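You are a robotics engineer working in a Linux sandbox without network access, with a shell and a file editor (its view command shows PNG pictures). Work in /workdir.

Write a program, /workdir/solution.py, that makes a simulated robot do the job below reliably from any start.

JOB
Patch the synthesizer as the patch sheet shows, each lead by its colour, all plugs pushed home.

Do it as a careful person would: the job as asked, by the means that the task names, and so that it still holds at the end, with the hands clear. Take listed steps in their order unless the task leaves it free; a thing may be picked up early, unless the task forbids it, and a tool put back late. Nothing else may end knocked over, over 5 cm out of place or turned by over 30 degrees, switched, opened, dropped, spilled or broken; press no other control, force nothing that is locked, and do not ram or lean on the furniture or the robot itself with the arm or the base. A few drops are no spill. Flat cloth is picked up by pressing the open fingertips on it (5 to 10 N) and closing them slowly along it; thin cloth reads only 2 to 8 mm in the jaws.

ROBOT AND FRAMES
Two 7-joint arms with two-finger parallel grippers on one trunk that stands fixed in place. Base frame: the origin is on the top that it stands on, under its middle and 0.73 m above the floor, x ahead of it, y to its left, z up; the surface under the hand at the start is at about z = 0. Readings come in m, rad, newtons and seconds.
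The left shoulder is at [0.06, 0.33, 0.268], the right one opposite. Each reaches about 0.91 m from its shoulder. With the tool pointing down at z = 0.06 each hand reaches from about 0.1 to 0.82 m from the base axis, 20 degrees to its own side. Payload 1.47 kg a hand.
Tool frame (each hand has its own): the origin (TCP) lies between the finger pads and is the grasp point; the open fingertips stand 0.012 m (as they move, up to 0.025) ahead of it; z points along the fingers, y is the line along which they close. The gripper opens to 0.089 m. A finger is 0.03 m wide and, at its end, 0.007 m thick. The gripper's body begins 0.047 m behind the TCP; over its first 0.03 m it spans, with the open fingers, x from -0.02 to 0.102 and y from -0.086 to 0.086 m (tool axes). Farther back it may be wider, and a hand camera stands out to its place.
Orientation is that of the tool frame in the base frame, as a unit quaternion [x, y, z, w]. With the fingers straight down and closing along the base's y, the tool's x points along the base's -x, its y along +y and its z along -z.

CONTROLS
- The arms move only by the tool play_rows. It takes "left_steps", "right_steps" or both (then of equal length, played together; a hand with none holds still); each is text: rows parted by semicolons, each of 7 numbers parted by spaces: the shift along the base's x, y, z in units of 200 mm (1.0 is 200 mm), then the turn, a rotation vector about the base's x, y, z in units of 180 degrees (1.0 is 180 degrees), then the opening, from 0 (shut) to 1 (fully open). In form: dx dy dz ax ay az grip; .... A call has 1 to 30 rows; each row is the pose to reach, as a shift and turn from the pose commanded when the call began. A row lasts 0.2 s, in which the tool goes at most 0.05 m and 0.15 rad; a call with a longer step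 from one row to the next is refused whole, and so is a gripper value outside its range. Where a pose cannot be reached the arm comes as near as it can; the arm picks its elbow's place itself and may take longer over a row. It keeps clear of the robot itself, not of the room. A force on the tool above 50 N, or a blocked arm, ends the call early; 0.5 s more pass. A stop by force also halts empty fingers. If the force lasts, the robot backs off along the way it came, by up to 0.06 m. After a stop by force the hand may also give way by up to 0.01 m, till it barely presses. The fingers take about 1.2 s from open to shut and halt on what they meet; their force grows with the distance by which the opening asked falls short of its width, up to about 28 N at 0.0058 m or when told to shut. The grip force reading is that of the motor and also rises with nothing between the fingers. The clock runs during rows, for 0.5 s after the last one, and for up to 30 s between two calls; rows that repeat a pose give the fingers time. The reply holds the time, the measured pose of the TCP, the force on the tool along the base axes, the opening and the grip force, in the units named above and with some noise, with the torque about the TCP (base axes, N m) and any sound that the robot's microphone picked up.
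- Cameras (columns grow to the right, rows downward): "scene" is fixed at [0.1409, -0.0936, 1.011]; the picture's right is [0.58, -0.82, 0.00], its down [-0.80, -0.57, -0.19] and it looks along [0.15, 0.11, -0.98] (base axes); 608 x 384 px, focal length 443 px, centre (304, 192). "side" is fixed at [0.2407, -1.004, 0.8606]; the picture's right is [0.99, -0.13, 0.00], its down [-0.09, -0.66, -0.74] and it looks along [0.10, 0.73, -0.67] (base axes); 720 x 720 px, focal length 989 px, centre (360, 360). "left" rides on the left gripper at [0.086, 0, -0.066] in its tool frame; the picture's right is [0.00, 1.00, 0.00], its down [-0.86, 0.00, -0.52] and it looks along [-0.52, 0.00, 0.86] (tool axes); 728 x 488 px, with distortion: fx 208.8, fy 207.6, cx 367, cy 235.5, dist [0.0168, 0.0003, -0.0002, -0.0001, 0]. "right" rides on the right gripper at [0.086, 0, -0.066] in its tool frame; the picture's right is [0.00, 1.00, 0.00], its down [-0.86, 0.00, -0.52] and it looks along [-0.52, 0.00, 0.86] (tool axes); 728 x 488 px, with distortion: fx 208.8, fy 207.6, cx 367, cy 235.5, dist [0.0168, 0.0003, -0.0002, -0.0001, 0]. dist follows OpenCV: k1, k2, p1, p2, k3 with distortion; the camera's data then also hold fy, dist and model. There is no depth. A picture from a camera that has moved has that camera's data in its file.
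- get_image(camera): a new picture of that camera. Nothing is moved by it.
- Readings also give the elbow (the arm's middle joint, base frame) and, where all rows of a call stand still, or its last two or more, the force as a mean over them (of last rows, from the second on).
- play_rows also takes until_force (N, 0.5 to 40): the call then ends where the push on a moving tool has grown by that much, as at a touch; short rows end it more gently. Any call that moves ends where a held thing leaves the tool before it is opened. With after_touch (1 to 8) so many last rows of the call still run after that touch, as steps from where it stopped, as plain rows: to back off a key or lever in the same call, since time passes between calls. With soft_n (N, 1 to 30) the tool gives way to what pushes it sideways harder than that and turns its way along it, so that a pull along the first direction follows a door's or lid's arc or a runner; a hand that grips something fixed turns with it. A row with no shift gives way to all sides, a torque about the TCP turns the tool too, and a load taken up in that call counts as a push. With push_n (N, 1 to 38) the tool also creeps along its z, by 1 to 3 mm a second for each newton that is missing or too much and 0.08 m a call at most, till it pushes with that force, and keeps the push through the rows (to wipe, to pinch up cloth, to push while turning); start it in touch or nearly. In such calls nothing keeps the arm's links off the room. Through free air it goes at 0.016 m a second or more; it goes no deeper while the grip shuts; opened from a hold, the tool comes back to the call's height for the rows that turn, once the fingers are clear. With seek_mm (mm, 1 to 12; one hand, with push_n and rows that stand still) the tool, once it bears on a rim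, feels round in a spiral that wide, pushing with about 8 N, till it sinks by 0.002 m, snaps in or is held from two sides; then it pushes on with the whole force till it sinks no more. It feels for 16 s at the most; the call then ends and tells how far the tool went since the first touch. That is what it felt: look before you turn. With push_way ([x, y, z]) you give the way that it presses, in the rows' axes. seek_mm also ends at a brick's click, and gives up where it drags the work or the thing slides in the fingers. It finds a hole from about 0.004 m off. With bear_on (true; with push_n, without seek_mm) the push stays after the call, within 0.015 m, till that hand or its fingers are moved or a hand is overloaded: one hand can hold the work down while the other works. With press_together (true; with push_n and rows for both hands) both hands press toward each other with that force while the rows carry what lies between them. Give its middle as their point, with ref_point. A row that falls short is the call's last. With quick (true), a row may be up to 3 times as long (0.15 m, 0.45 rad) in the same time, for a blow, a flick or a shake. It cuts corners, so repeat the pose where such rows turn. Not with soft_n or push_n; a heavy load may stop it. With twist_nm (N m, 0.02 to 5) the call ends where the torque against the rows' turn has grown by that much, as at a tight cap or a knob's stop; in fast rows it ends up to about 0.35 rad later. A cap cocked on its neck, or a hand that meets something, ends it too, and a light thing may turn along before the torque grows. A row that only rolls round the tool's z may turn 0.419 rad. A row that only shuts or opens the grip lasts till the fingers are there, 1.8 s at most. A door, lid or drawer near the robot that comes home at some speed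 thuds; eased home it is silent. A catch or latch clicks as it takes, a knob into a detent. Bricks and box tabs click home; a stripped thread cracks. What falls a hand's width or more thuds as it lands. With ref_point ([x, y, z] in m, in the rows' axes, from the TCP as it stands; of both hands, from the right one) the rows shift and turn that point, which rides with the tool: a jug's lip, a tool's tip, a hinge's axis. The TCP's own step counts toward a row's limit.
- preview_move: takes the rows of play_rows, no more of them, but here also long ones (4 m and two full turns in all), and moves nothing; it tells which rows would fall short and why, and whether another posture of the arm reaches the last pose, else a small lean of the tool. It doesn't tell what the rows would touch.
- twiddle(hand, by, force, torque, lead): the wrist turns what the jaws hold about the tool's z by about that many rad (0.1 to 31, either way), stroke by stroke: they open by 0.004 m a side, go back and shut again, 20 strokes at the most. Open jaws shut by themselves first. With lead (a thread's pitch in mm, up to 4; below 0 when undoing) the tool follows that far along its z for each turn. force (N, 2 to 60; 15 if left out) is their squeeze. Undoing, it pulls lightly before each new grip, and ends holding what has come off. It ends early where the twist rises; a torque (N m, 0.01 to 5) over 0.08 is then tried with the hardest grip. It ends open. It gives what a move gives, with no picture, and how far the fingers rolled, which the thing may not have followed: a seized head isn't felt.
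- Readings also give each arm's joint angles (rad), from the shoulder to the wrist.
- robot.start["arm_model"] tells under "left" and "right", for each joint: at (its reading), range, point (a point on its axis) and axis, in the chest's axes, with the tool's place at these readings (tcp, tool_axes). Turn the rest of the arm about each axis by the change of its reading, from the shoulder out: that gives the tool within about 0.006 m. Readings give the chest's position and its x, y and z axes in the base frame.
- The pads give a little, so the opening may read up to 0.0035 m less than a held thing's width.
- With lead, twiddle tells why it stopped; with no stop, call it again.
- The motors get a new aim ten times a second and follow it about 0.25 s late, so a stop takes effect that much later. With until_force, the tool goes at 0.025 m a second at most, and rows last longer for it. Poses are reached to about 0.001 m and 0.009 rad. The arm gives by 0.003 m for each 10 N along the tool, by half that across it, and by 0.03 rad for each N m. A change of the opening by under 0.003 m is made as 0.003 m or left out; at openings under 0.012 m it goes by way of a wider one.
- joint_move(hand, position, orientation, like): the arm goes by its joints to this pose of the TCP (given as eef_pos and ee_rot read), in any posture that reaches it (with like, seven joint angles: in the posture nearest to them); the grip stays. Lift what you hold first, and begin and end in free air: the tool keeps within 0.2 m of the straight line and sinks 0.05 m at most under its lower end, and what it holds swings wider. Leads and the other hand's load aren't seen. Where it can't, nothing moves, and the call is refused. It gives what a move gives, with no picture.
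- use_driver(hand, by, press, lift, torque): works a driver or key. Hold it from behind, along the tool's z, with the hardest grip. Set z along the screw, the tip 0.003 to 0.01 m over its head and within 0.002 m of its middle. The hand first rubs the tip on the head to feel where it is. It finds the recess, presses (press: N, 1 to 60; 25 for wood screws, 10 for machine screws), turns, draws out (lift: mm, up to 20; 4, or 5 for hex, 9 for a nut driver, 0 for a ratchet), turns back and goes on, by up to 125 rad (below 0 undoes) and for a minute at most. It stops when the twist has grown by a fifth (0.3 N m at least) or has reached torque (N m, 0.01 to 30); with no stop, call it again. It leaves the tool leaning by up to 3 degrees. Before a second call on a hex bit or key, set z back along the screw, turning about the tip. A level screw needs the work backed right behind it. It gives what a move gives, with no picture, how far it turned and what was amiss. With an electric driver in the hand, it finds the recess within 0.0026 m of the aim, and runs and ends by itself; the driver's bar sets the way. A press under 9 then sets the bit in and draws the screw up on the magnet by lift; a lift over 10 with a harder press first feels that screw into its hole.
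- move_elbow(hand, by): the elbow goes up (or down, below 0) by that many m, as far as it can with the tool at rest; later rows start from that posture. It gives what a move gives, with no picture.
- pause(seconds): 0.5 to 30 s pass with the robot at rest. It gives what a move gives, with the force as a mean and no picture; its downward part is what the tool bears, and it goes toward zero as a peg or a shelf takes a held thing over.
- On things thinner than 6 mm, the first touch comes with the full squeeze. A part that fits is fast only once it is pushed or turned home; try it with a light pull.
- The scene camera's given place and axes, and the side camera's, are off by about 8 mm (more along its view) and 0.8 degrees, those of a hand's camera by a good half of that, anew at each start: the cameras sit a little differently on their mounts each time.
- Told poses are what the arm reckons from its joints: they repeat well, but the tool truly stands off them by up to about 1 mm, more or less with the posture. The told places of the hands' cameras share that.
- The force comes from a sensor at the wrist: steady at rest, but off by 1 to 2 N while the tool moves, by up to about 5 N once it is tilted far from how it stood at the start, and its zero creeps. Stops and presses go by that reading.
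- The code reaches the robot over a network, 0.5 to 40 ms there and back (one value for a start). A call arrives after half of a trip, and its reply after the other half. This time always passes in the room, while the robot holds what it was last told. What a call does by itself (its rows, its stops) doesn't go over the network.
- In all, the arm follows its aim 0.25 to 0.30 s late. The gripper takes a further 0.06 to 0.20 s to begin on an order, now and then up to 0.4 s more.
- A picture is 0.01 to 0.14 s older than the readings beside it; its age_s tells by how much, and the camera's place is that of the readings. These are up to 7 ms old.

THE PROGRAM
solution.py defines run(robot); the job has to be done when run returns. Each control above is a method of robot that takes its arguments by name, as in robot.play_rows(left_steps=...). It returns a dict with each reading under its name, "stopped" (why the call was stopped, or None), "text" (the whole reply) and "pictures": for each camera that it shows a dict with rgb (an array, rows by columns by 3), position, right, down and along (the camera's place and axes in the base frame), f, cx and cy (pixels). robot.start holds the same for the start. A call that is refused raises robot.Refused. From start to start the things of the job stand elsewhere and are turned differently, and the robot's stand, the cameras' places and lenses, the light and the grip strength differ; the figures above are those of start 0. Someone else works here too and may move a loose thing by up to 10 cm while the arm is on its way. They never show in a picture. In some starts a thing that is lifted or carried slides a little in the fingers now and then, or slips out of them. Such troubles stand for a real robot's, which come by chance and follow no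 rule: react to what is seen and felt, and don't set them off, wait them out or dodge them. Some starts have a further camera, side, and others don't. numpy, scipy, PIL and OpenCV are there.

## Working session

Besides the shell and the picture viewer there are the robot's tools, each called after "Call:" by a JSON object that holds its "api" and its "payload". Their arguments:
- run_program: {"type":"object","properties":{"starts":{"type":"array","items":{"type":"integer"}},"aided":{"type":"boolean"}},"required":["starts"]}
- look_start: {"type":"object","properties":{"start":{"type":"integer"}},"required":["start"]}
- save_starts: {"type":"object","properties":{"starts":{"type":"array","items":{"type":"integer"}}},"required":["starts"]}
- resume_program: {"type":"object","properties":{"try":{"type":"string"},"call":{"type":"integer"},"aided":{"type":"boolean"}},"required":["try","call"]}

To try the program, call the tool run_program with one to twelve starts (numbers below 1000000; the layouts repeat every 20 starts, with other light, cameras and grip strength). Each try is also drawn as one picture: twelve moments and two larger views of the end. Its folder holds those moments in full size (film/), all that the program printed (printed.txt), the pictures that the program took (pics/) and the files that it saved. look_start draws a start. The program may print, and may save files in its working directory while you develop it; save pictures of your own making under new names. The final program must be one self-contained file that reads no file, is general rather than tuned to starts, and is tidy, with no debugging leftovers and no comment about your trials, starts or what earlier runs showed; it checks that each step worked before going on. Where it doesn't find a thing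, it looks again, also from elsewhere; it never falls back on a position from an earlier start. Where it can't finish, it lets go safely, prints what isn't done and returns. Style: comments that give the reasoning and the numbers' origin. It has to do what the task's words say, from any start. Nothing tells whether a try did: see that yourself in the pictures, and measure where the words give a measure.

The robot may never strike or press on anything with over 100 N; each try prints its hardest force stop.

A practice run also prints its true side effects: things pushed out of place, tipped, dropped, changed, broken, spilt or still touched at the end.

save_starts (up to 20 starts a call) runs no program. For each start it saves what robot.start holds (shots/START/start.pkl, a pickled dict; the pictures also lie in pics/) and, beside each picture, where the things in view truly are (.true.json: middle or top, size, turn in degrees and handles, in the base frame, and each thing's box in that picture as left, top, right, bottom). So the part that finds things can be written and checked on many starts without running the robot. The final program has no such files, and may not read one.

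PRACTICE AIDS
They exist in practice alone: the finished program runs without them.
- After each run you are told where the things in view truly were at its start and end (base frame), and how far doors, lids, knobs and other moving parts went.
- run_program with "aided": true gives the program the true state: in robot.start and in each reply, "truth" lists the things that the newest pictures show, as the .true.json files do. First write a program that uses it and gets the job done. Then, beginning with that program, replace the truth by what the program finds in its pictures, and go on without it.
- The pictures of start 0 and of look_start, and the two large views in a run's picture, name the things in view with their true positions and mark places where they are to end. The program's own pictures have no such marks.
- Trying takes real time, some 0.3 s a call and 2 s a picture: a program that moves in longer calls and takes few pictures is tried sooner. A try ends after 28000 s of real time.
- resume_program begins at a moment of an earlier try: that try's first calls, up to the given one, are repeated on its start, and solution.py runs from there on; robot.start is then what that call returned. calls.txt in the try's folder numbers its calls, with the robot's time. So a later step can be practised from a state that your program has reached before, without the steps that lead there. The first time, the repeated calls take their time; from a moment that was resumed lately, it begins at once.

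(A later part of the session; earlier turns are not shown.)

```bash
cd /workdir && sed -n 331,644p src/c_move.py
```

```text
        """
        shape, joints = joints.shape[:-1], joints.reshape(-1, 7)
        valid = np.isfinite(joints).all(axis=1)
        joints = np.where(valid[:, None], joints, self.PARKED)
        margins = self.margins(joints, other)
        least = 0 if start is None else np.minimum(self.margins(start[None], other) - 0.25, 0)
        costs = 2 * np.sum(shortfall(margins, 1) ** 2, axis=1) + 0.3 * np.abs(joints[:, 2])
        return np.where(valid & (margins > least).all(axis=1), costs, np.inf).reshape(shape)

    def best_postures(self, goals, other=None):
        joints = self.arm.postures(goals)
        costs = self.costs(joints, other if other is None or len(other) == 1
                           else np.repeat(other, len(Arm.BENDS), axis=0))
        return joints[np.arange(len(joints)), costs.argmin(axis=1)], costs.min(axis=1)

    def route(self, poses, start, other=None):
        """The easiest unbroken run of postures from start through the poses, and its cost."""
        seeds, layers = self.arm.bent(start, Arm.BENDS), []
        for pose in poses:
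            layers.append(self.arm.solve(pose, seeds))
            seeds = np.where(np.isfinite(layers[-1]), layers[-1], seeds)
        costs = self.costs(np.array(layers), other, start)
        costs[:-1] /= len(poses)  # the last posture counts as much as all on the way
        before, totals, choices = start[None], np.zeros(1), []
        for layer, cost in zip(layers, costs):
            jump = np.nan_to_num(np.abs(layer[:, None] - before).max(axis=2), nan=9)
            options = totals + np.where(jump < 0.7, 0.5 * jump ** 2, np.inf)
            choices.append(options.argmin(axis=1))
            before, totals = layer, options.min(axis=1) + cost
        lane, path = totals.argmin(), []
        for layer, choice in zip(layers[::-1], choices[::-1]):
            path.append(layer[lane])
            lane = choice[lane]
        return np.array(path[::-1]), totals.min()

    def swing(self, start, end):
        """Postures straight between two, if they keep the hand clear of everything."""
        path = np.linspace(start, end, int(np.abs(end - start).max() / 0.1) + 2)[1:]
        tools = self.arm.forward(path)[0]
        cords = self.scene.cord_room(carry_points(tools, self.outline))
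        apart = gripper_distances(tools, self.opening, to_world(self.other.pose, self.other.outline))
        clear = ((cords.min(axis=1) > 0) & (apart.min(axis=1) > 0.02)
                 & (self.scene.hand_room(tools, self.opening) > 0.02))
        # Leaving a tight place is allowed, but not coming into another.
        if clear.argmax() < 4 and clear[clear.argmax():].all():
            return path if np.isfinite(self.costs(path, start=start)).all() else None
        return None

    def way_to(self, goal, tries=0):
        """Postures that lead to a goal: straight, by the parking place, or by random stops."""
        path = self.swing(self.joints, goal)
        if path is not None:
            return path
        stops = [self.parked, self.parked * (1, 1, 1, 1, 1, 1, 0)]
        for share in np.linspace(0.1, 0.7, tries):
            stray = RANDOM.normal(0, 0.25, 7) + RANDOM.normal(0, 0.3) * np.array([-1, 0, 1, 0, 0, 0, 0])
            stops.append(self.joints + share * (goal - self.joints) + stray)
        reached = [self.joints[None]]
        for stop in stops:
            nearest = np.argmin([np.abs(path[-1] - stop)[:6].max() for path in reached])
            for path in (reached[i] for i in sorted({0, nearest})):
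                leg = self.swing(path[-1], stop)
                if leg is not None:
                    reached.append(np.concatenate([path, leg]))
                    rest = self.swing(stop, goal)
                    if rest is not None:
                        return np.concatenate([reached[-1][1:], rest])
                    break
        return None

    def follow(self, path, stray=0.008):
        """Go through a run of postures, in hops from which the run strays but little."""
        path = np.vstack([self.joints, path])
        places = self.arm.forward(path)[0].at
        done = 0
        while done < len(path) - 1:
            hop = done + 1
            while hop < len(path) - 1 and np.abs(path[hop + 1] - path[done]).max() < 0.9:
                straight = np.linspace(path[done], path[hop + 1], 30)
                strays = places[done:hop + 2, None] - self.arm.forward(straight)[0].at
                if (np.linalg.norm(strays, axis=2).min(axis=1).max() > stray
                        or np.isinf(self.costs(straight[2::3], start=path[done])).any()):
                    break
                hop += 1
            self.hop(self.arm.tool_at(path[hop]), path[hop])
            done = hop

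    def hop(self, pose, joints):
        self.job.call("joint_move", hand=self.name, position=pose.at.tolist(),
                      orientation=Rotation.from_matrix(pose.axes).as_quat().tolist(),
                      like=joints.tolist())
        self.check()

    def travel(self, goal):
        """Take the hand up from where it is and over to a posture."""
        self.rise()
        path = self.way_to(goal)
        if path is None:
            self.other.park()
            path = self.way_to(goal, 100)
        if path is None:
            raise Trouble(f"the {self.name} arm has no clear way")
        self.follow(path)

    def choose_parking(self):
        """Where the wall is near, the parked arm has to keep its elbow in."""
        joints, cost = self.best_postures(self.arm.forward(self.PARKED)[0], self.PARKED[None])
        if np.isfinite(cost[0]):
            self.parked = joints[0]

    @property
    def is_parked(self):
        return np.abs(self.joints - self.parked).max() < 0.2

    def park(self):
        if self.is_parked:
            return
        self.rise()
        for _ in range(3):
            path = self.way_to(self.parked, 150)
            if path is not None:
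                self.follow(path)
                return
            # There is more room higher up and toward the parking place.
            way = unit(unit(self.arm.tool_at(self.parked).at - self.pose.at) + Z)
            self.glide(Pose(self.pose.at + 0.05 * way, self.pose.axes))
        raise Trouble(f"the {self.name} arm has no clear way back")

    def headroom(self, pose):
        """How far the hand has to go up from a pose to be over the cords."""
        return self.scene.ceiling - to_world(pose, self.outline)[:, 2].min()

    def way_up(self):
        """Poses up over the cords and the postures for them, if any. At the end of its reach the
        hand has to draw back toward its parking place as it rises."""
        start, by = self.pose, self.headroom(self.pose)
        back = unit((self.arm.tool_at(self.parked).at - start.at) * (1, 1, 0))
        straight = blend(start, raised(start, by))
        for drift in (0, 0.04, 0.08, 0.14):
            poses = [Pose(pose.at + drift * i / len(straight) * back, pose.axes)
                     for i, pose in enumerate(straight)]
            path, cost = self.route(poses, self.joints)
            if np.isfinite(cost):
                return poses, path
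        return straight, None

    def rise(self):
        """Take the hand up over the cords. One that runs round a finger catches on the pad's
        upper edge, so at a tug the hand steps aside, each time another way, and tries again."""
        start = self.pose
        for bearing in (0, 180, 90, 270, 45, 225, 135, 315):
            if self.headroom(self.pose) < 0.012:
                return
            poses, path = self.way_up()
            if path is not None and self.scene.cord_room(to_world(self.pose, self.outline)).min() > 0:
                self.follow(path)
                return
            if self.creep(poses, 3):
                return
            print(f"The {self.name} hand is held back on its way up.")
            step = 0.05 * turn(Z, bearing) @ unit(start.axes[:, 0] * (1, 1, 0) + 1e-6)
            self.slide(Pose(np.append((start.at + step)[:2], self.pose.at[2]), start.axes), touch=3)
        raise Trouble(f"the {self.name} hand cannot get free of a cord")

    def glide(self, goal, pivot=np.zeros(3)):
        """A straight move that is too long to leave the elbow to the robot."""
        path, cost = self.route(blend(self.pose, goal, pivot), self.joints)
        if not np.isfinite(cost):
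            raise Trouble(f"the {self.name} arm has no room for a straight move")
        self.follow(path, 0.002)

    def creep(self, poses, touch=TUG, back=3, step=0.01):
        """Go slowly through the poses, and tell whether that was done without a push or tug of
        touch (N). After one, the hand goes back along its way by so many poses."""
        path, cost = self.route(poses, self.joints)
        trail, before = [self.pose, *poses], self.read("wrist_force")
        for first in range(0, len(poses), 4):
            last = min(first + 4, len(poses))
            touched = self.slide(*poses[first:last], step=step, touch=touch)
            force = self.read("wrist_force")
            # A pull may also build up over several calls, each of which measures anew.
            touched |= (np.linalg.norm(force - before) > touch + 2
                        and np.linalg.norm(force) > np.linalg.norm(before))
            if touched or np.linalg.norm(self.pose.at - trail[last].at) > 0.012:
                near = min(range(first, last + 1),
                           key=lambda i: np.linalg.norm(trail[i].at - self.pose.at))
                if back:
                    self.creep(trail[:max(near, 1)][::-1][:back], 8, 0)
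                return False
            # The robot has picked the elbow's place; swing it back to the planned one.
            if np.isfinite(cost) and np.abs(self.joints - path[last - 1]).max() > 0.25:
                self.bend_to(path[last - 1, 2])
        return True

    def bend_to(self, bend):
        """Swing the elbow round, with the tool at rest."""
        path = self.arm.solve(self.pose, self.arm.bent(self.joints, np.linspace(self.joints[2], bend, 8)))
        if np.isfinite(self.costs(path, start=self.joints)).all():
            with contextlib.suppress(Refusal):  # the tool is in its place either way
                self.follow(path[1:], 0.003)

    def mind_wall(self, goals):
        """In rows the robot turns its joints as little as it can, wherever that takes the elbow.
        If it would be toward the wall, first swing the elbow to where it will stay clear."""
        bends = np.append(self.joints[2], Arm.BENDS)
        runs = [self.arm.solve(self.pose, self.arm.bent(self.joints, bends))]
        for pose in through([self.pose, *goals]):
            runs.append(self.arm.solve(pose, runs[-1], Arm.SEVEN))
        joints = np.concatenate(runs[1:])
        # At the end of a joint's range, the robot swings the elbow aside by up to 4 cm.
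        room = self.wall_room(self.arm.forward(joints))
        room -= 0.04 * (self.arm.slack(joints) < 0).any(axis=1, keepdims=True)
        room = np.nan_to_num(room.reshape(len(runs) - 1, len(bends), -1).min(axis=(0, 2)), nan=-1)
        if -1 < room[0] < 0.02:
            merits = np.minimum(room, 0.035) - 0.01 * np.abs(bends - bends[0])
            merits[np.isinf(self.costs(runs[0], start=self.joints))] = -np.inf
            if merits.argmax() > 0:
                self.bend_to(bends[merits.argmax()])

    def slide(self, *goals, step=0.01, touch=None):
        """Short straight moves. With touch (N) they end at that push, and tell whether they did."""
        if np.linalg.norm(goals[-1].at - self.pose.at) > 0.02:
            self.mind_wall(goals)
        now, rows = self.pose, [np.zeros(6)]
        for goal in goals:
            row = np.concatenate([goal.at - now.at, turn_between(now.axes, goal.axes)])
            shift, spin = np.linalg.norm((row - rows[-1]).reshape(2, 3), axis=1)
            count = min(int(max(shift / step, spin / 0.08)) + 1, 29 // len(goals))
            rows += list(np.linspace(rows[-1], row, count + 1)[1:])
        rows = np.array(rows[1:] + rows[-1:])  # the last row lets the arm settle
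        self.play(rows / np.repeat([0.2, np.pi], 3), **({"until_force": touch} if touch else {}))
        return self.check(touch)

    def feel_down(self, by, step=0.002, touch=3):
        """Go down until something is touched, and tell whether it was. As a stop takes 0.25 s to
        act, steps of 2 mm keep the push on something hard under 20 N."""
        count = int(by / (25 * step)) + 1
        return any(self.slide(raised(self.pose, -by / count), step=step, touch=touch)
                   for _ in range(count))

    def grip(self, opening):
        self.asked, self.held = opening, None
        self.play([np.zeros(6)] * 2)

    def close_on(self, plug, widths):
        """Grip a plug, where it is as thick as something between two widths."""
        self.grip(0)
        if not widths[0] < self.width < widths[1]:
            raise Trouble(f"the {self.name} hand did not close on the plug")
        self.held, self.span = in_tool(self.pose, plug), self.width

    def press(self, force, rows, **options):
        """Push straight down; tells whether a plug was heard to snap home."""
        self.play([np.zeros(6)] * rows, push_n=force, push_way=[0, 0, -1], **options)
        return heard(self.job.reading, "snap")

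    def play(self, rows, **options):
        grip = min(self.asked / 0.089, 1.0)
        text = "; ".join(" ".join(f"{value:.5f}" for value in (*row, grip)) for row in rows)
        self.job.call("play_rows", **{f"{self.name}_steps": text}, **options)

    def check(self, touch=None):
        """Whether the last move ended at the touch asked for; any other stop is trouble."""
        stopped = self.job.reading["stopped"]
        if self.held is not None and self.width < self.span - 0.003:
            raise Trouble("the plug slipped out of the grip")
        if stopped and not (touch is True or touch and "as was asked" in stopped):
            raise Trouble(f"the {self.name} arm was stopped: {stopped}")
        return bool(stopped)

    def look(self):
        picture = self.job.robot.get_image(camera=self.name)["pictures"][self.name]
        return View(picture, self.camera, [(hand.pose, hand.width) for hand in (self, self.other)])

    def look_at(self, target, distance, dislike):
        """Take the empty hand where its camera sees the target, and take a picture.

        dislike gives a cost for each direction from the target to the camera.
        """
        self.rise()
        ways = np.array([turn(Z, bearing) @ turn(Y, -height) @ X for height in range(25, 90, 10)
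                         for bearing in range(0, 360, 15 if height < 60 else 30)])
        eyes = np.concatenate([target + ways * distance * more for more in (1, 1.2, 1.4)])
        eye_costs = np.tile(dislike(ways), 3) + np.repeat([0, 0.4, 0.8], len(ways))
        eye_costs += 5 * behind_case(self.scene.synth, target + 0.008 * Z, eyes)
        tilts = list(itertools.product(range(-30, 91, 30), (-30, -15, 0, 15), (-30, 0, 30)))
        turns = np.array([turn(Z, self.side * yaw) @ turn(Y, pitch) @ turn(X, roll) @ DOWN
                          for yaw, pitch, roll in tilts])
        # The camera's picture is clear of the fingers above its middle row.
        local = (target - eyes)[:, None, None] @ turns @ CAMERA.axes
        right, down = (local[..., 0, i] / np.maximum(local[..., 0, 2], 1e-3) for i in (0, 1))
        costs = (eye_costs[:, None] + 0.3 * right ** 2 + (down + 0.3) ** 2
                 + 0.2 * (1 + turns[:, 2, 2]))
        places = eyes[:, None] - turns @ CAMERA.at
        lowest = places[..., 2] + (turns[:, 2] @ gripper_points(self.opening).T).min(axis=1)
        cords = self.scene.cord_room(places + 0.025 * turns[..., 2])
        costs[(np.abs(right) > 1) | (down < -0.75) | (down > -0.08) | (lowest < 0.19)
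              | (cords < 0.015)] = np.inf
        order = np.argsort(costs, axis=None)[:np.isfinite(costs).sum()]
        for batch in np.array_split(order[:900], 6):
            i, j = np.unravel_index(batch, costs.shape)
            joints, awkward = self.best_postures(Pose(places[i, j], turns[j]))
            totals = costs[i, j] + awkward + 0.15 * np.abs(joints - self.joints).max(axis=1)
            for k in np.argsort(totals)[:12]:
                path = self.way_to(joints[k]) if np.isfinite(totals[k]) else None
                if path is not None:
                    self.follow(path)
                    return self.look()
        if not self.is_parked:
            self.park()
            return self.look_at(target, distance, dislike)
        raise Trouble(f"the {self.name} hand finds no place to look from")
```

```bash
cd /workdir && sed -n 1,470p src/d_job.py
```

```text
# -------------------------------------------------------------------------------- planning

# How to take a plug: the kind of grip, the tool's pose and opening, the arm's posture, the plug in
# the tool, and how far the pads reach down past its axis.
Grip = namedtuple("Grip", "hand tool joints kind opening plug held depth cost")

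# Where the tail of a held plug's mate is, and how far from it the held one's may go.
Leash = namedtuple("Leash", "at length")

# A kind of grip: its leans over the cord, its stations along the plug, the hand's turns, the
# openings to come down with, and the least and greatest opening once the fingers are closed.
Kind = namedtuple("Kind", "leans stations flips openings widths")
THICK, THIN = (0.012, 0.018), (0.002, 0.018)  # the barrel is 15 mm thick, the pin 6 and the cord 4
STEEP = Kind((-25, -12, 0, 12, 25), [-0.004], (0, 180), (0.030, 0.023, 0.020), THICK)
# Leaning far, the fingers' corner takes the rear of the barrel and the plug can go straight in.
LEANING = STEEP._replace(leans=(40, 45, 50, 55, 60), stations=[-0.010], flips=[0])
# A plug that is hemmed in is first drawn out: by its pin, by the cord at its tail, or by the two
# ends of its barrel, with the hand's flat side to what is in the way.
BY_PIN = STEEP._replace(stations=[0.036], openings=(0.023, 0.014), widths=THIN)
BY_TAIL = BY_PIN._replace(stations=[-0.036])
BY_ENDS = Kind((-16, -8, 0, 8, 16), np.linspace(-0.015, 0.015, 9), (0, 180), [0.054], (0.03, 0.042))

HOVER = 0.015  # the plug's tip over the panel when a carry ends


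def in_tool(tool, plug):
    """A plug as the closing fingers set it: in the plane midway between them."""
    return Plug(to_frame(tool, plug.centre) * (1, 0, 1), unit(plug.axis @ tool.axes * (1, 0, 1)))


def in_world(tool, held):
    return Plug(to_world(tool, held.centre), tool.axes @ held.axis)


def compose(frame, pose):
    return Pose(to_world(frame, pose.at), frame.axes @ pose.axes)


def backed(tool, by):
    return Pose(tool.at - by * tool.axes[:, 2], tool.axes)


def frame_of(plug):
    """A frame on a plug with x along it and y level."""
    level = np.cross(Z, plug.axis)
    y = unit(level) if np.linalg.norm(level) > 0.05 else Y
    x = unit(plug.axis - y * (plug.axis @ y))
    return Pose(plug.centre, np.column_stack([x, y, np.cross(x, y)]))


def find_grips(hand, plug, kind):
    """The grips of a kind that have room and that the arm can take."""
    scene, target, skews = hand.scene, plug, (0, -8, 8)
    height = plug.centre[2] - scene.ground(plug.centre[None])[0] - BARREL_RADIUS
    rolls = (0, -4, 4) if height < 0.0035 else (0, -10, 10, -25, 25, -45, 45)
    if kind is BY_ENDS:
        if height > 0.008:
            return []
        # The fingers press the plug level, and are placed as if it lay crosswise.
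        target = Plug(plug.centre - height * Z, frame_of(plug).axes[:, 1])
        rolls, skews = [0], (0, -8, 8, -16, 16)
    elif abs(plug.axis[2]) > 0.7:
        rolls = range(-180, 180, 20)
    frame, tools, costs, grips = frame_of(target), [], [], []
    for lean, station, flip, roll, skew in itertools.product(*kind[:3], rolls, skews):
        # A skewed hand swivels the plug into line as it closes.
        axes = frame.axes @ turn(Z, skew) @ turn(X, roll) @ turn(Y, 180 - lean) @ turn(Z, 180)
        # The plug's axis crosses the pads at this point, 12 mm above their lowest corner.
        x, slope = -0.0105 * np.clip(lean / 35, -1, 1), np.radians(abs(lean))
        cross = np.array([x, 0, 0.025 - (0.012 - (0.0155 - abs(x)) * np.sin(slope)) / np.cos(slope)])
        if kind is BY_ENDS:
            cross = 0.025 * Z  # the fingertips come to rest on the sleeve and the pin
        tools.append(Pose(target.centre + station * target.axis - axes @ cross, axes @ turn(Z, flip)))
        costs.append(0.04 * abs(skew) + 0.01 * abs(roll) + 40 * abs(station) * (kind is BY_ENDS)
                     + 0.02 * abs(lean - (54 if kind is LEANING else 0)))
    tools = stack(tools)
    for narrowness, opening in enumerate(kind.openings):
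        tips = carry_points(tools, gripper_points(opening)[:16])
        lift = np.maximum((scene.ground(tips, 0.004) + 0.001 - tips[..., 2]).max(axis=1), 0)
        depths = 0.012 - lift * frame.axes[2, 2]
        poses = Pose(tools.at + lift[:, None] * Z, tools.axes)
        fit = np.flatnonzero((depths > (0.0015 if kind.widths is THIN else 0.0042)) & (lift < 0.012))
        room = scene.hand_room(Pose(poses.at[fit], poses.axes[fit]), opening, plug)
        fit, room = fit[room > 0.003], room[room > 0.003]
        if not len(fit):
            continue
        joints, awkward = hand.best_postures(Pose(poses.at[fit], poses.axes[fit]), hand.other.parked[None])
        blind = behind_case(scene.synth, plug.centre + 0.008 * Z,
                            poses.at[fit] + poses.axes[fit] @ CAMERA.at)
        totals = (np.array(costs)[fit] + awkward + blind + 3 * shortfall(room, 0.009)
                  + 4 * shortfall(depths[fit], 0.007) + 0.5 * narrowness ** 2)
        for tips in scene.failed_grips:
            off = np.linalg.norm(poses.at[fit] + 0.025 * poses.axes[fit, :, 2] - tips, axis=1)
            totals += 2 * (off < 0.015) + 1.5 * (off < 0.06)
        for i, posture, total in zip(fit, joints, totals):
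            if np.isfinite(total):
                tool = Pose(poses.at[i], poses.axes[i])
                grips.append(Grip(hand, tool, posture, kind, opening, plug, in_tool(tool, target),
                                  depths[i], total))
    return grips


def plan_approach(hand, tool, joints):
    """The postures that go over the cords and straight down toward a pose, or None.

    They end 3 cm above it at least, and with the hand still higher than a seated plug.
    """
    near = raised(tool, max(OVER_PLUGS - to_world(tool, hand.outline)[:, 2].min(), 0.03))
    first = blend(tool, near)
    ascent, cost = hand.route(first + blend(near, raised(near, hand.headroom(near))), joints)
    way = hand.way_to(ascent[-1], 30) if np.isfinite(cost) else None
    return None if way is None else np.concatenate([way, ascent[len(first) - 1:-1][::-1]])


def upright(held, place, yaw):
    """The tool pose that stands a held plug upright with its tip at a place."""
    tilt = np.degrees(np.arctan2(held.axis[0], held.axis[2]))
    axes = turn(Z, yaw) @ DOWN @ turn(Y, -tilt)
    return Pose(place - axes @ (held.centre + TIP * held.axis), axes)


def pushing_pose(place, yaw):
    """The tool pose with the fingertips on the shoulder of a plug that is home at a place."""
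    return Pose(place + (COLLAR - SHOULDER + 0.025) * Z, turn(Z, yaw) @ DOWN)


def low_way(scene, start, goal, held, but=None):
    """Poses that take a held plug from one tool pose to another, and the cost of their detour.

    The way is kept as low as there is room for, if need be by a bow toward the robot, as a high
    way would hoist the lead's other plug.
    """
    lifts, ways = np.arange(0, 0.24, 0.015), []
    straight = blend(start, goal, held.centre)
    heights = np.array([to_world(pose, held.centre)[2] for pose in straight])
    stems = np.concatenate([scene.plug_obstacles(but), scene.cord_stems()])
    for bow in (0, 0.03, 0.06):
        poses = [Pose(pose.at - bow * np.sin(np.pi * (i + 1) / len(straight)) * X, pose.axes)
                 for i, pose in enumerate(straight)]
        tools = stack([raised(pose, lift) for pose in poses for lift in lifts])
        plug = carry_points(tools, plug_points(held))
        apart = np.linalg.norm(plug[:, ::3, None] - stems, axis=-1).min(axis=(1, 2), initial=np.inf)
        bent = gripper_distances(tools, 0.015, scene.cord_stems()).min(axis=1, initial=np.inf)
        room = np.min([scene.hand_room(tools, 0.015, but), scene.room(plug).min(axis=1) - 0.005,
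                       apart - 0.01, bent + 0.005], axis=0).reshape(len(poses), -1)
        # Near its end the way needs no more room than the end itself has.
        needed = np.minimum(0.018, room[-1, 0] - 0.002 + 0.004 * np.arange(len(poses))[::-1])
        tight = room < needed[:, None]
        least = np.where(tight.any(axis=1), len(lifts) - tight[:, ::-1].argmax(axis=1), 0) * 0.015
        wanted = heights + np.maximum(least, np.append(least[1:], 0))
        # Go up once and down once.
        wanted = np.minimum(np.maximum.accumulate(wanted), np.maximum.accumulate(wanted[::-1])[::-1])
        marks = [start, raised(start, max(wanted[0] - heights[0], 0.025)),
                 *(raised(pose, max(lift, 0.025 - 0.008 * i))
                   if i < 4 else raised(pose, lift)
                   for i, (pose, lift) in enumerate(zip(poses, wanted - heights))), goal]
        ways.append((through(marks), 20 * (wanted.max() - heights[-1]) + 8 * bow))
    return min(ways, key=lambda way: way[1])


def high_way(scene, start, goal, held, leash):
    """The like, but straight up, over the loops as far as the lead's length allows, and down."""
    tail, marks = held.centre + TAIL * held.axis, []
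    outline = np.concatenate([gripper_points(0.015), plug_points(held)])
    for pose in (start, *blend(start, goal, tail)):
        away, lowest = to_world(pose, tail) - leash.at, to_world(pose, outline)[:, 2].min()
        spare = np.sqrt(max(leash.length ** 2 - away[0] ** 2 - away[1] ** 2, 0)) - away[2]
        marks.append(raised(pose, np.clip(spare, OVER_CORDS - lowest, scene.ceiling - lowest)))
    return through([start, *marks, goal]), 0


def plan_carry(hand, start, joints, held, jack, leash=None, but=None):
    """The best way from a tool pose to the hover over a jack: its cost, its poses and the hand's
    yaw at its end. It is the high way if a leash is given, and else the low one."""
    scene, place, yaws = hand.scene, hand.scene.jack(jack), np.arange(-180, 180, 10)
    tools = stack([upright(held, place + (COLLAR - TIP) * Z, yaw) for yaw in yaws])
    room = scene.hand_room(tools, 0.027, but)
    bent = shortfall(gripper_distances(tools, 0.027, scene.cord_stems()), 0.02).sum(axis=1)
    over_panel = scene.ground(carry_points(tools, CAMERA.at[None]))[:, 0] > BOARD_Z
    postures, costs = hand.best_postures(tools, hand.other.parked[None])
    costs += (3 * shortfall(room, 0.01) + 0.1 * bent + 0.5 * over_panel
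              + 0.3 * np.nan_to_num(np.abs(postures[:, 6] - joints[6])))
    costs[room < 0.003] = np.inf
    plans = [(np.inf, None, None)]
    for i in np.argsort(costs)[:14]:
        if costs[i] < plans[-1][0] and len(plans) < 3:
            goal = upright(held, place + HOVER * Z, yaws[i])
            poses, cost = (high_way(scene, start, goal, held, leash) if leash else
                           low_way(scene, start, goal, held, but))
            leaving = [] if leash else blend(goal, raised(goal, hand.headroom(goal)))
            cost += costs[i] + hand.route(poses + leaving, joints)[1]
            if cost < plans[-1][0]:
                plans.append((cost, poses, yaws[i]))
    return plans[-1]


def along_plug(held):
    """In the holder's frame, its pose with the fingers along the barrel, 13 mm short of the collar."""
    axes = np.column_stack([np.cross(Y, held.axis), Y, held.axis])
    return Pose(held.centre + (0.0055 - 0.025) * held.axis, axes)


def vice_poses(held):
    """In the holder's frame, the other hand's poses on the pin, 8 mm clear of the collar.

    It closes at right angles to the holder, so its pads set the plug in just that plane in which
    it can slide between the holder's.
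    """
    return [Pose(held.centre + 0.042 * held.axis - 0.014 * z,
                 np.column_stack([held.axis, np.cross(z, held.axis), z])) for z in (Y, -Y)]


def plan_meetings(holder, leash):
    """The holder's pose, the other hand's posture some way short of a vice pose, and which that is.

    The plug and the other hand form a V over the cords. The best meeting comes first.
    """
    scene, held, along = holder.scene, holder.held, along_plug(holder.held)
    tools, vices, choices, costs = [], [], [], []
    for choice, vice in enumerate(vice_poses(held)):
        down, across = unit(held.axis + vice.axes[:, 2]), unit(held.axis - vice.axes[:, 2])
        own = np.column_stack([across, np.cross(down, across), down])
        points = np.concatenate([holder.outline, to_world(vice, gripper_points(0.04))]) - held.centre
        for bearing, tilt, lean in itertools.product(range(50, 131, 20), (-15, 0, 15), range(-40, 41, 20)):
            axes = turn(Z, holder.side * bearing) @ turn(Y, tilt) @ turn(X, lean) @ DOWN @ own.T
            if axes[2, 2] > -0.25:
                continue
            for x, y in itertools.product((0.29, 0.36), (-0.08, 0, 0.08)):
                place = np.array([x, scene.synth.at[1] + y, 0])
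                tail = place + TAIL * axes @ held.axis - leash.at
                spare = np.sqrt(max(leash.length ** 2 - tail[0] ** 2 - tail[1] ** 2, 0)) - tail[2]
                drop = -(points @ axes[2]).min()
                place[2] = np.clip(spare, OVER_CORDS + drop, scene.ceiling + drop)
                sunk = scene.ceiling + drop - place[2]
                tools.append(Pose(place - axes @ held.centre, axes))
                vices.append(backed(compose(tools[-1], vice), max(0.08, 0.02 + 1.7 * sunk)))
                choices.append(choice)
                costs.append(4 * np.linalg.norm(place - leash.at) + 40 * sunk)
    before, awkward = holder.best_postures(stack(tools))
    costs = costs + awkward + 0.3 * np.nan_to_num(np.abs(before - holder.joints).max(axis=1))
    fit = np.argsort(costs)[:min(200, np.isfinite(costs).sum())]
    if not len(fit):
        return []
    after, later = holder.best_postures(stack([compose(tools[i], along) for i in fit]))
    helping, also = holder.other.best_postures(stack([vices[i] for i in fit]), before[fit])
    totals = costs[fit] + later + also + np.nan_to_num(np.abs(after - before[fit]).max(axis=1)) ** 2 / 4
    return [(tools[fit[k]], helping[k], choices[fit[k]])
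            for k in np.argsort(totals)[:30] if np.isfinite(totals[k])]


# --------------------------------------------------------------------------------- the job

class Job:
    def __init__(self, robot):
        self.robot, self.reading, self.scene = robot, robot.start, Scene()
        self.left, self.right = self.hands = Hand(self, "left"), Hand(self, "right")
        self.left.other, self.right.other = self.right, self.left
        self.patch = {}
        self.leash = LEASH      # shortened whenever the lead in hand tugs
        self.stalled = set()    # the jacks whose plugs stopped short of home when last pushed
        self.proud = []         # those, and the jacks whose plugs were seen not to be home
        self.felt_home = set()  # the jacks whose plugs a second push has found or brought home
        self.doubtful = False   # whether a plug that was put in may have come out again
        self.last_seen = {}     # colour: where to look first for its loose plugs

    def call(self, control, **arguments):
        try:
            self.reading = getattr(self.robot, control)(**arguments)
        except self.robot.Refused as refusal:
            raise Refusal(f"the robot refused a move: {refusal}") from None
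        if heard(self.reading, "pop"):  # the sound of a plug being pulled from its seat
            self.doubtful = True
            self.felt_home.clear()
        if "leant on" in self.reading["text"]:
            print("An arm has touched something.")

    def hand_for(self, point):
        return self.left if point[1] > 0 else self.right

    def free_jacks(self):
        return [jack for jack in JACKS if jack not in self.scene.seated]

    def pose_hand(self, hand, at, axes):
        joints, cost = hand.best_postures(stack([Pose(np.asarray(at), axes)]))
        if not np.isfinite(cost[0]):
            raise Trouble(f"the {hand.name} hand cannot get there")
        hand.travel(joints[0])

    # ---- finding things

    def find_synth(self):
        """Find the panel, from where the hands are or else from other places."""
        views = [hand.look() for hand in self.hands]
        for hand in self.hands:
            hand.grip(0.03)
        spots = iter(itertools.product((0.36, 0.28, 0.46), (0.12, -0.12, 0.25, -0.25)))
        while True:
            score, synth = max((find_panel(view, list(JACKS)) for view in views), key=lambda e: e[0])
            if score > 0.66:
                break
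            spot = next(spots, None)
            if spot is None:
                raise Trouble("the synthesizer is nowhere to be seen")
            hand = self.hand_for(spot)
            self.pose_hand(hand, (*spot, 0.27), turn(Z, 20 * hand.side) @ DOWN)
            views = [hand.look()]
        self.scene.synth = synth
        self.place_wall()

    def place_wall(self):
        self.scene.doorpost = self.scene.synth.at + DOORPOST
        for hand in self.hands:
            hand.choose_parking()

    def calibrate(self):
        """Fit both cameras' mounts, from views of the panel with the hand turned and tilted, and
        with the panel to either side, which tells a turned camera from a turned panel."""
        sightings = []
        middle = to_world(self.scene.synth, (-0.035, 0, PANEL_Z))
        for hand in self.hands:
            hand.other.park()
            for yaw, pitch, roll, aside in ((0, 0, 0, -0.6), (0, 0, 0, 0), (0, 0, 0, 0.6),
                                            (-20, 10, -20, 0), (20, -30, 0, 0), (60, -10, 0, 0)):
                axes = turn(Z, hand.side * yaw) @ turn(Y, pitch) @ turn(X, hand.side * roll) @ DOWN
                eye = middle - 0.217 * axes @ CAMERA.axes @ (hand.side * aside, -0.35, 1)
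                try:
                    self.pose_hand(hand, eye - axes @ CAMERA.at, axes)
                except Trouble:
                    continue
                view = hand.look()
                self.follow_synth(view, 0.012)
                sightings.append((view, find_rings(view, self.scene.synth, JACKS, 0.014)))
        self.scene.synth, misfit = fit_panel(sightings, self.scene.synth,
                                             [hand.camera for hand in self.hands])
        for hand in self.hands:
            views = [view for view, rings in sightings if view.camera is hand.camera and len(rings) > 7]
            if len(views) < 3 or misfit > 0.6:
                raise Trouble("the cameras could not be calibrated")
            balance_white(views[0], self.scene.synth)
        self.place_wall()

    def follow_synth(self, view, reach=0.006):
        """Check the synthesizer's place in a view, and follow it if it has been moved.

        Gives True if it is found, False if it is missed, and None if the view cannot tell.
        """
        scene, synth, free = self.scene, self.scene.synth, self.free_jacks()
        slants = {jack: angle_between(view.at - scene.jack(jack), Z) for jack in free}
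        jacks = [jack for jack in free if view.shows(scene.jack(jack)) and slants[jack] < 60]
        rings = find_rings(view, synth, jacks, reach)
        if len(rings) > max(len(jacks) / 3, 1):
            # From a low angle, a small error in height would pass for a shift.
            rings = {jack: pixel for jack, pixel in rings.items() if slants[jack] < 50}
        elif sum(not view.lead_hides(scene.jack(jack), RING[1]) for jack in jacks) < 3:
            return None
        else:
            # The jacks repeat every 5 cm, so only a view of nearly all tells a new place.
            synth = find_panel(view, free)[1]
            seen, rings = len(rings), find_rings(view, synth, free, 0.008)
            if len(rings) < max(len(free) - 2, seen + 2, 3):
                return None if seen else False
        if len(rings) > 2:
            synth, spots = fit_panel([(view, rings)], synth)[0], [JACKS[jack] for jack in rings]
            # One view alone may put it 3 mm off.
            if np.linalg.norm(to_world(synth, spots) - to_world(scene.synth, spots), axis=1).mean() > 0.0035:
                scene.synth = synth
        return True

    def refind_synth(self):
        """Look down on the panel from several places, until its jacks are made out. If cords hide
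        most of them, it is enough that the views do not speak against its place."""
        misses = 0
        for bearing, height in ((180, 80), (-120, 65), (120, 65), (180, 55), (-60, 70), (60, 70)):
            way = turn(Z, bearing) @ turn(Y, -height) @ X
            hand = self.left if 0 < bearing < 180 else self.right
            hand.other.park()
            found = self.follow_synth(hand.look_at(self.scene.synth.at + PANEL_Z * Z, 0.36,
                                                   lambda ways: angle_between(ways, way) / 10))
            if found:
                return
            misses += found is False
        if misses > 2:
            raise Trouble("the synthesizer's jacks cannot be made out")

    def find_patch(self):
        """Read the sheet, from in front of it and, if that fails, from other places."""
        for x, y, z, pitch in ((0.13, 0, 0.38, -28), (0.08, 0.1, 0.38, -33), (0.08, -0.1, 0.38, -33),
                               (0.15, 0, 0.42, -20), (0.02, 0, 0.36, -38)):
            at = to_world(self.scene.synth, (x, y, z))
            hand = self.left if y > 0 else self.right
            try:
                hand.other.park()
                self.pose_hand(hand, at, self.scene.synth.axes @ turn(Y, pitch) @ DOWN)
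                self.scene.sheet, self.patch = read_sheet(hand.look(), self.scene.synth)
                return
            except Trouble as trouble:
                print(f"Reading the sheet: {trouble}.")
        raise Trouble("the patch sheet could not be read")

    def may_be_loose(self, points):
        """Where a loose plug can be: not in the case, the sheet or a jack."""
        scene = self.scene
        low = points[:, 2:] < 0.02  # a plug on the board may be seen some 4 mm too low
        free = (scene.room(points + 0.003 * low * Z) > 0.003) & (points[:, 2] < 0.15)
        # The sheet's coloured marks would pass for plugs, were places close before it allowed.
        free &= ((scene.room(points + 0.02 * X) > 0) | (points[:, 0] < scene.synth.at[0] + 0.1)
                 | (points[:, 2] < 0.025))
        for jack in scene.seated:
            free &= segment_distance(points, scene.jack(jack), scene.jack(jack) + 0.04 * Z) > 0.013
        return free

    def look_round(self, hand, target, count=2):
        """Views of a place from well apart, from the open side of it."""
        outward = unit((target - self.scene.synth.at) * (1, 1, 0) + 0.4 * Z)
        views = []
        for _ in range(count):
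            def dislike(ways):
                return angle_between(ways, outward) / 40 + sum(
                    4 * shortfall(angle_between(ways, view.at - target), 40) for view in views)
            views.append(hand.look_at(target, 0.27, dislike))
        return views

    def loose_plugs(self, views, colour):
        """The loose plugs of a lead that these views show."""
        scene, count = self.scene, len(self.missing(colour))
        spots = thick_spots(views, colour, self.may_be_loose)
        plugs = find_plugs(views, colour, scene.synth, spots, self.may_be_loose)[:count]
        for spot in spots[:3]:
            height = scene.ground(spot[None])[0] + BARREL_RADIUS
            if len(plugs) < count == 2 and spot[2] < height + 0.025:
                pair = find_pair(views, colour, scene.synth, np.append(spot[:2], height))
                if pair and self.may_be_loose(np.array([plug.centre for plug in pair])).all():
                    plugs = pair
        return [self.settled(plug) for plug in plugs]

    def survey(self):
        """Note where each lead's plugs lie."""
        for hand in self.hands:
            views = self.look_round(hand, to_world(self.scene.synth, (-0.09, hand.side * 0.26, 0.016)))
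            for colour in self.patch:
                plugs = self.loose_plugs(views, colour)
                if len(plugs) > len(self.scene.loose.get(colour, ())):
                    self.scene.loose[colour], self.last_seen[colour] = plugs, plugs[0].centre
            hand.park()

    def find_loose(self, colour):
        """Look for a lead's loose plugs where they last were, then all round the synthesizer."""
        scene = self.scene
        spots = [to_world(scene.synth, spot) for spot in
                 ((-0.05, 0.25, 0.016), (-0.05, -0.25, 0.016), (-0.16, 0, 0.016), (0, 0, 0.075),
                  (0.14, 0.15, 0.016), (0.14, -0.15, 0.016))]
        if colour in self.last_seen:
            first = self.last_seen[colour]
            spots = [first] + sorted(spots, key=lambda spot: np.linalg.norm(spot - first))
        for spot in spots:
            hand = self.hand_for(spot)
            try:
                hand.other.park()
                views = self.look_round(hand, spot, 3)
            except Trouble as trouble:
                print(f"Looking for the {colour} lead: {trouble}.")
                continue
            for other in self.patch:
                near = [plug for plug in scene.loose.get(other, ())
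                        if np.linalg.norm(plug.centre - spot) < 0.2]
                if self.missing(other) and (near or other == colour):
                    plugs = scene.loose[other] = self.loose_plugs(views, other)
                    if plugs:
                        self.last_seen[other] = plugs[0].centre
            if scene.loose.get(colour):
```

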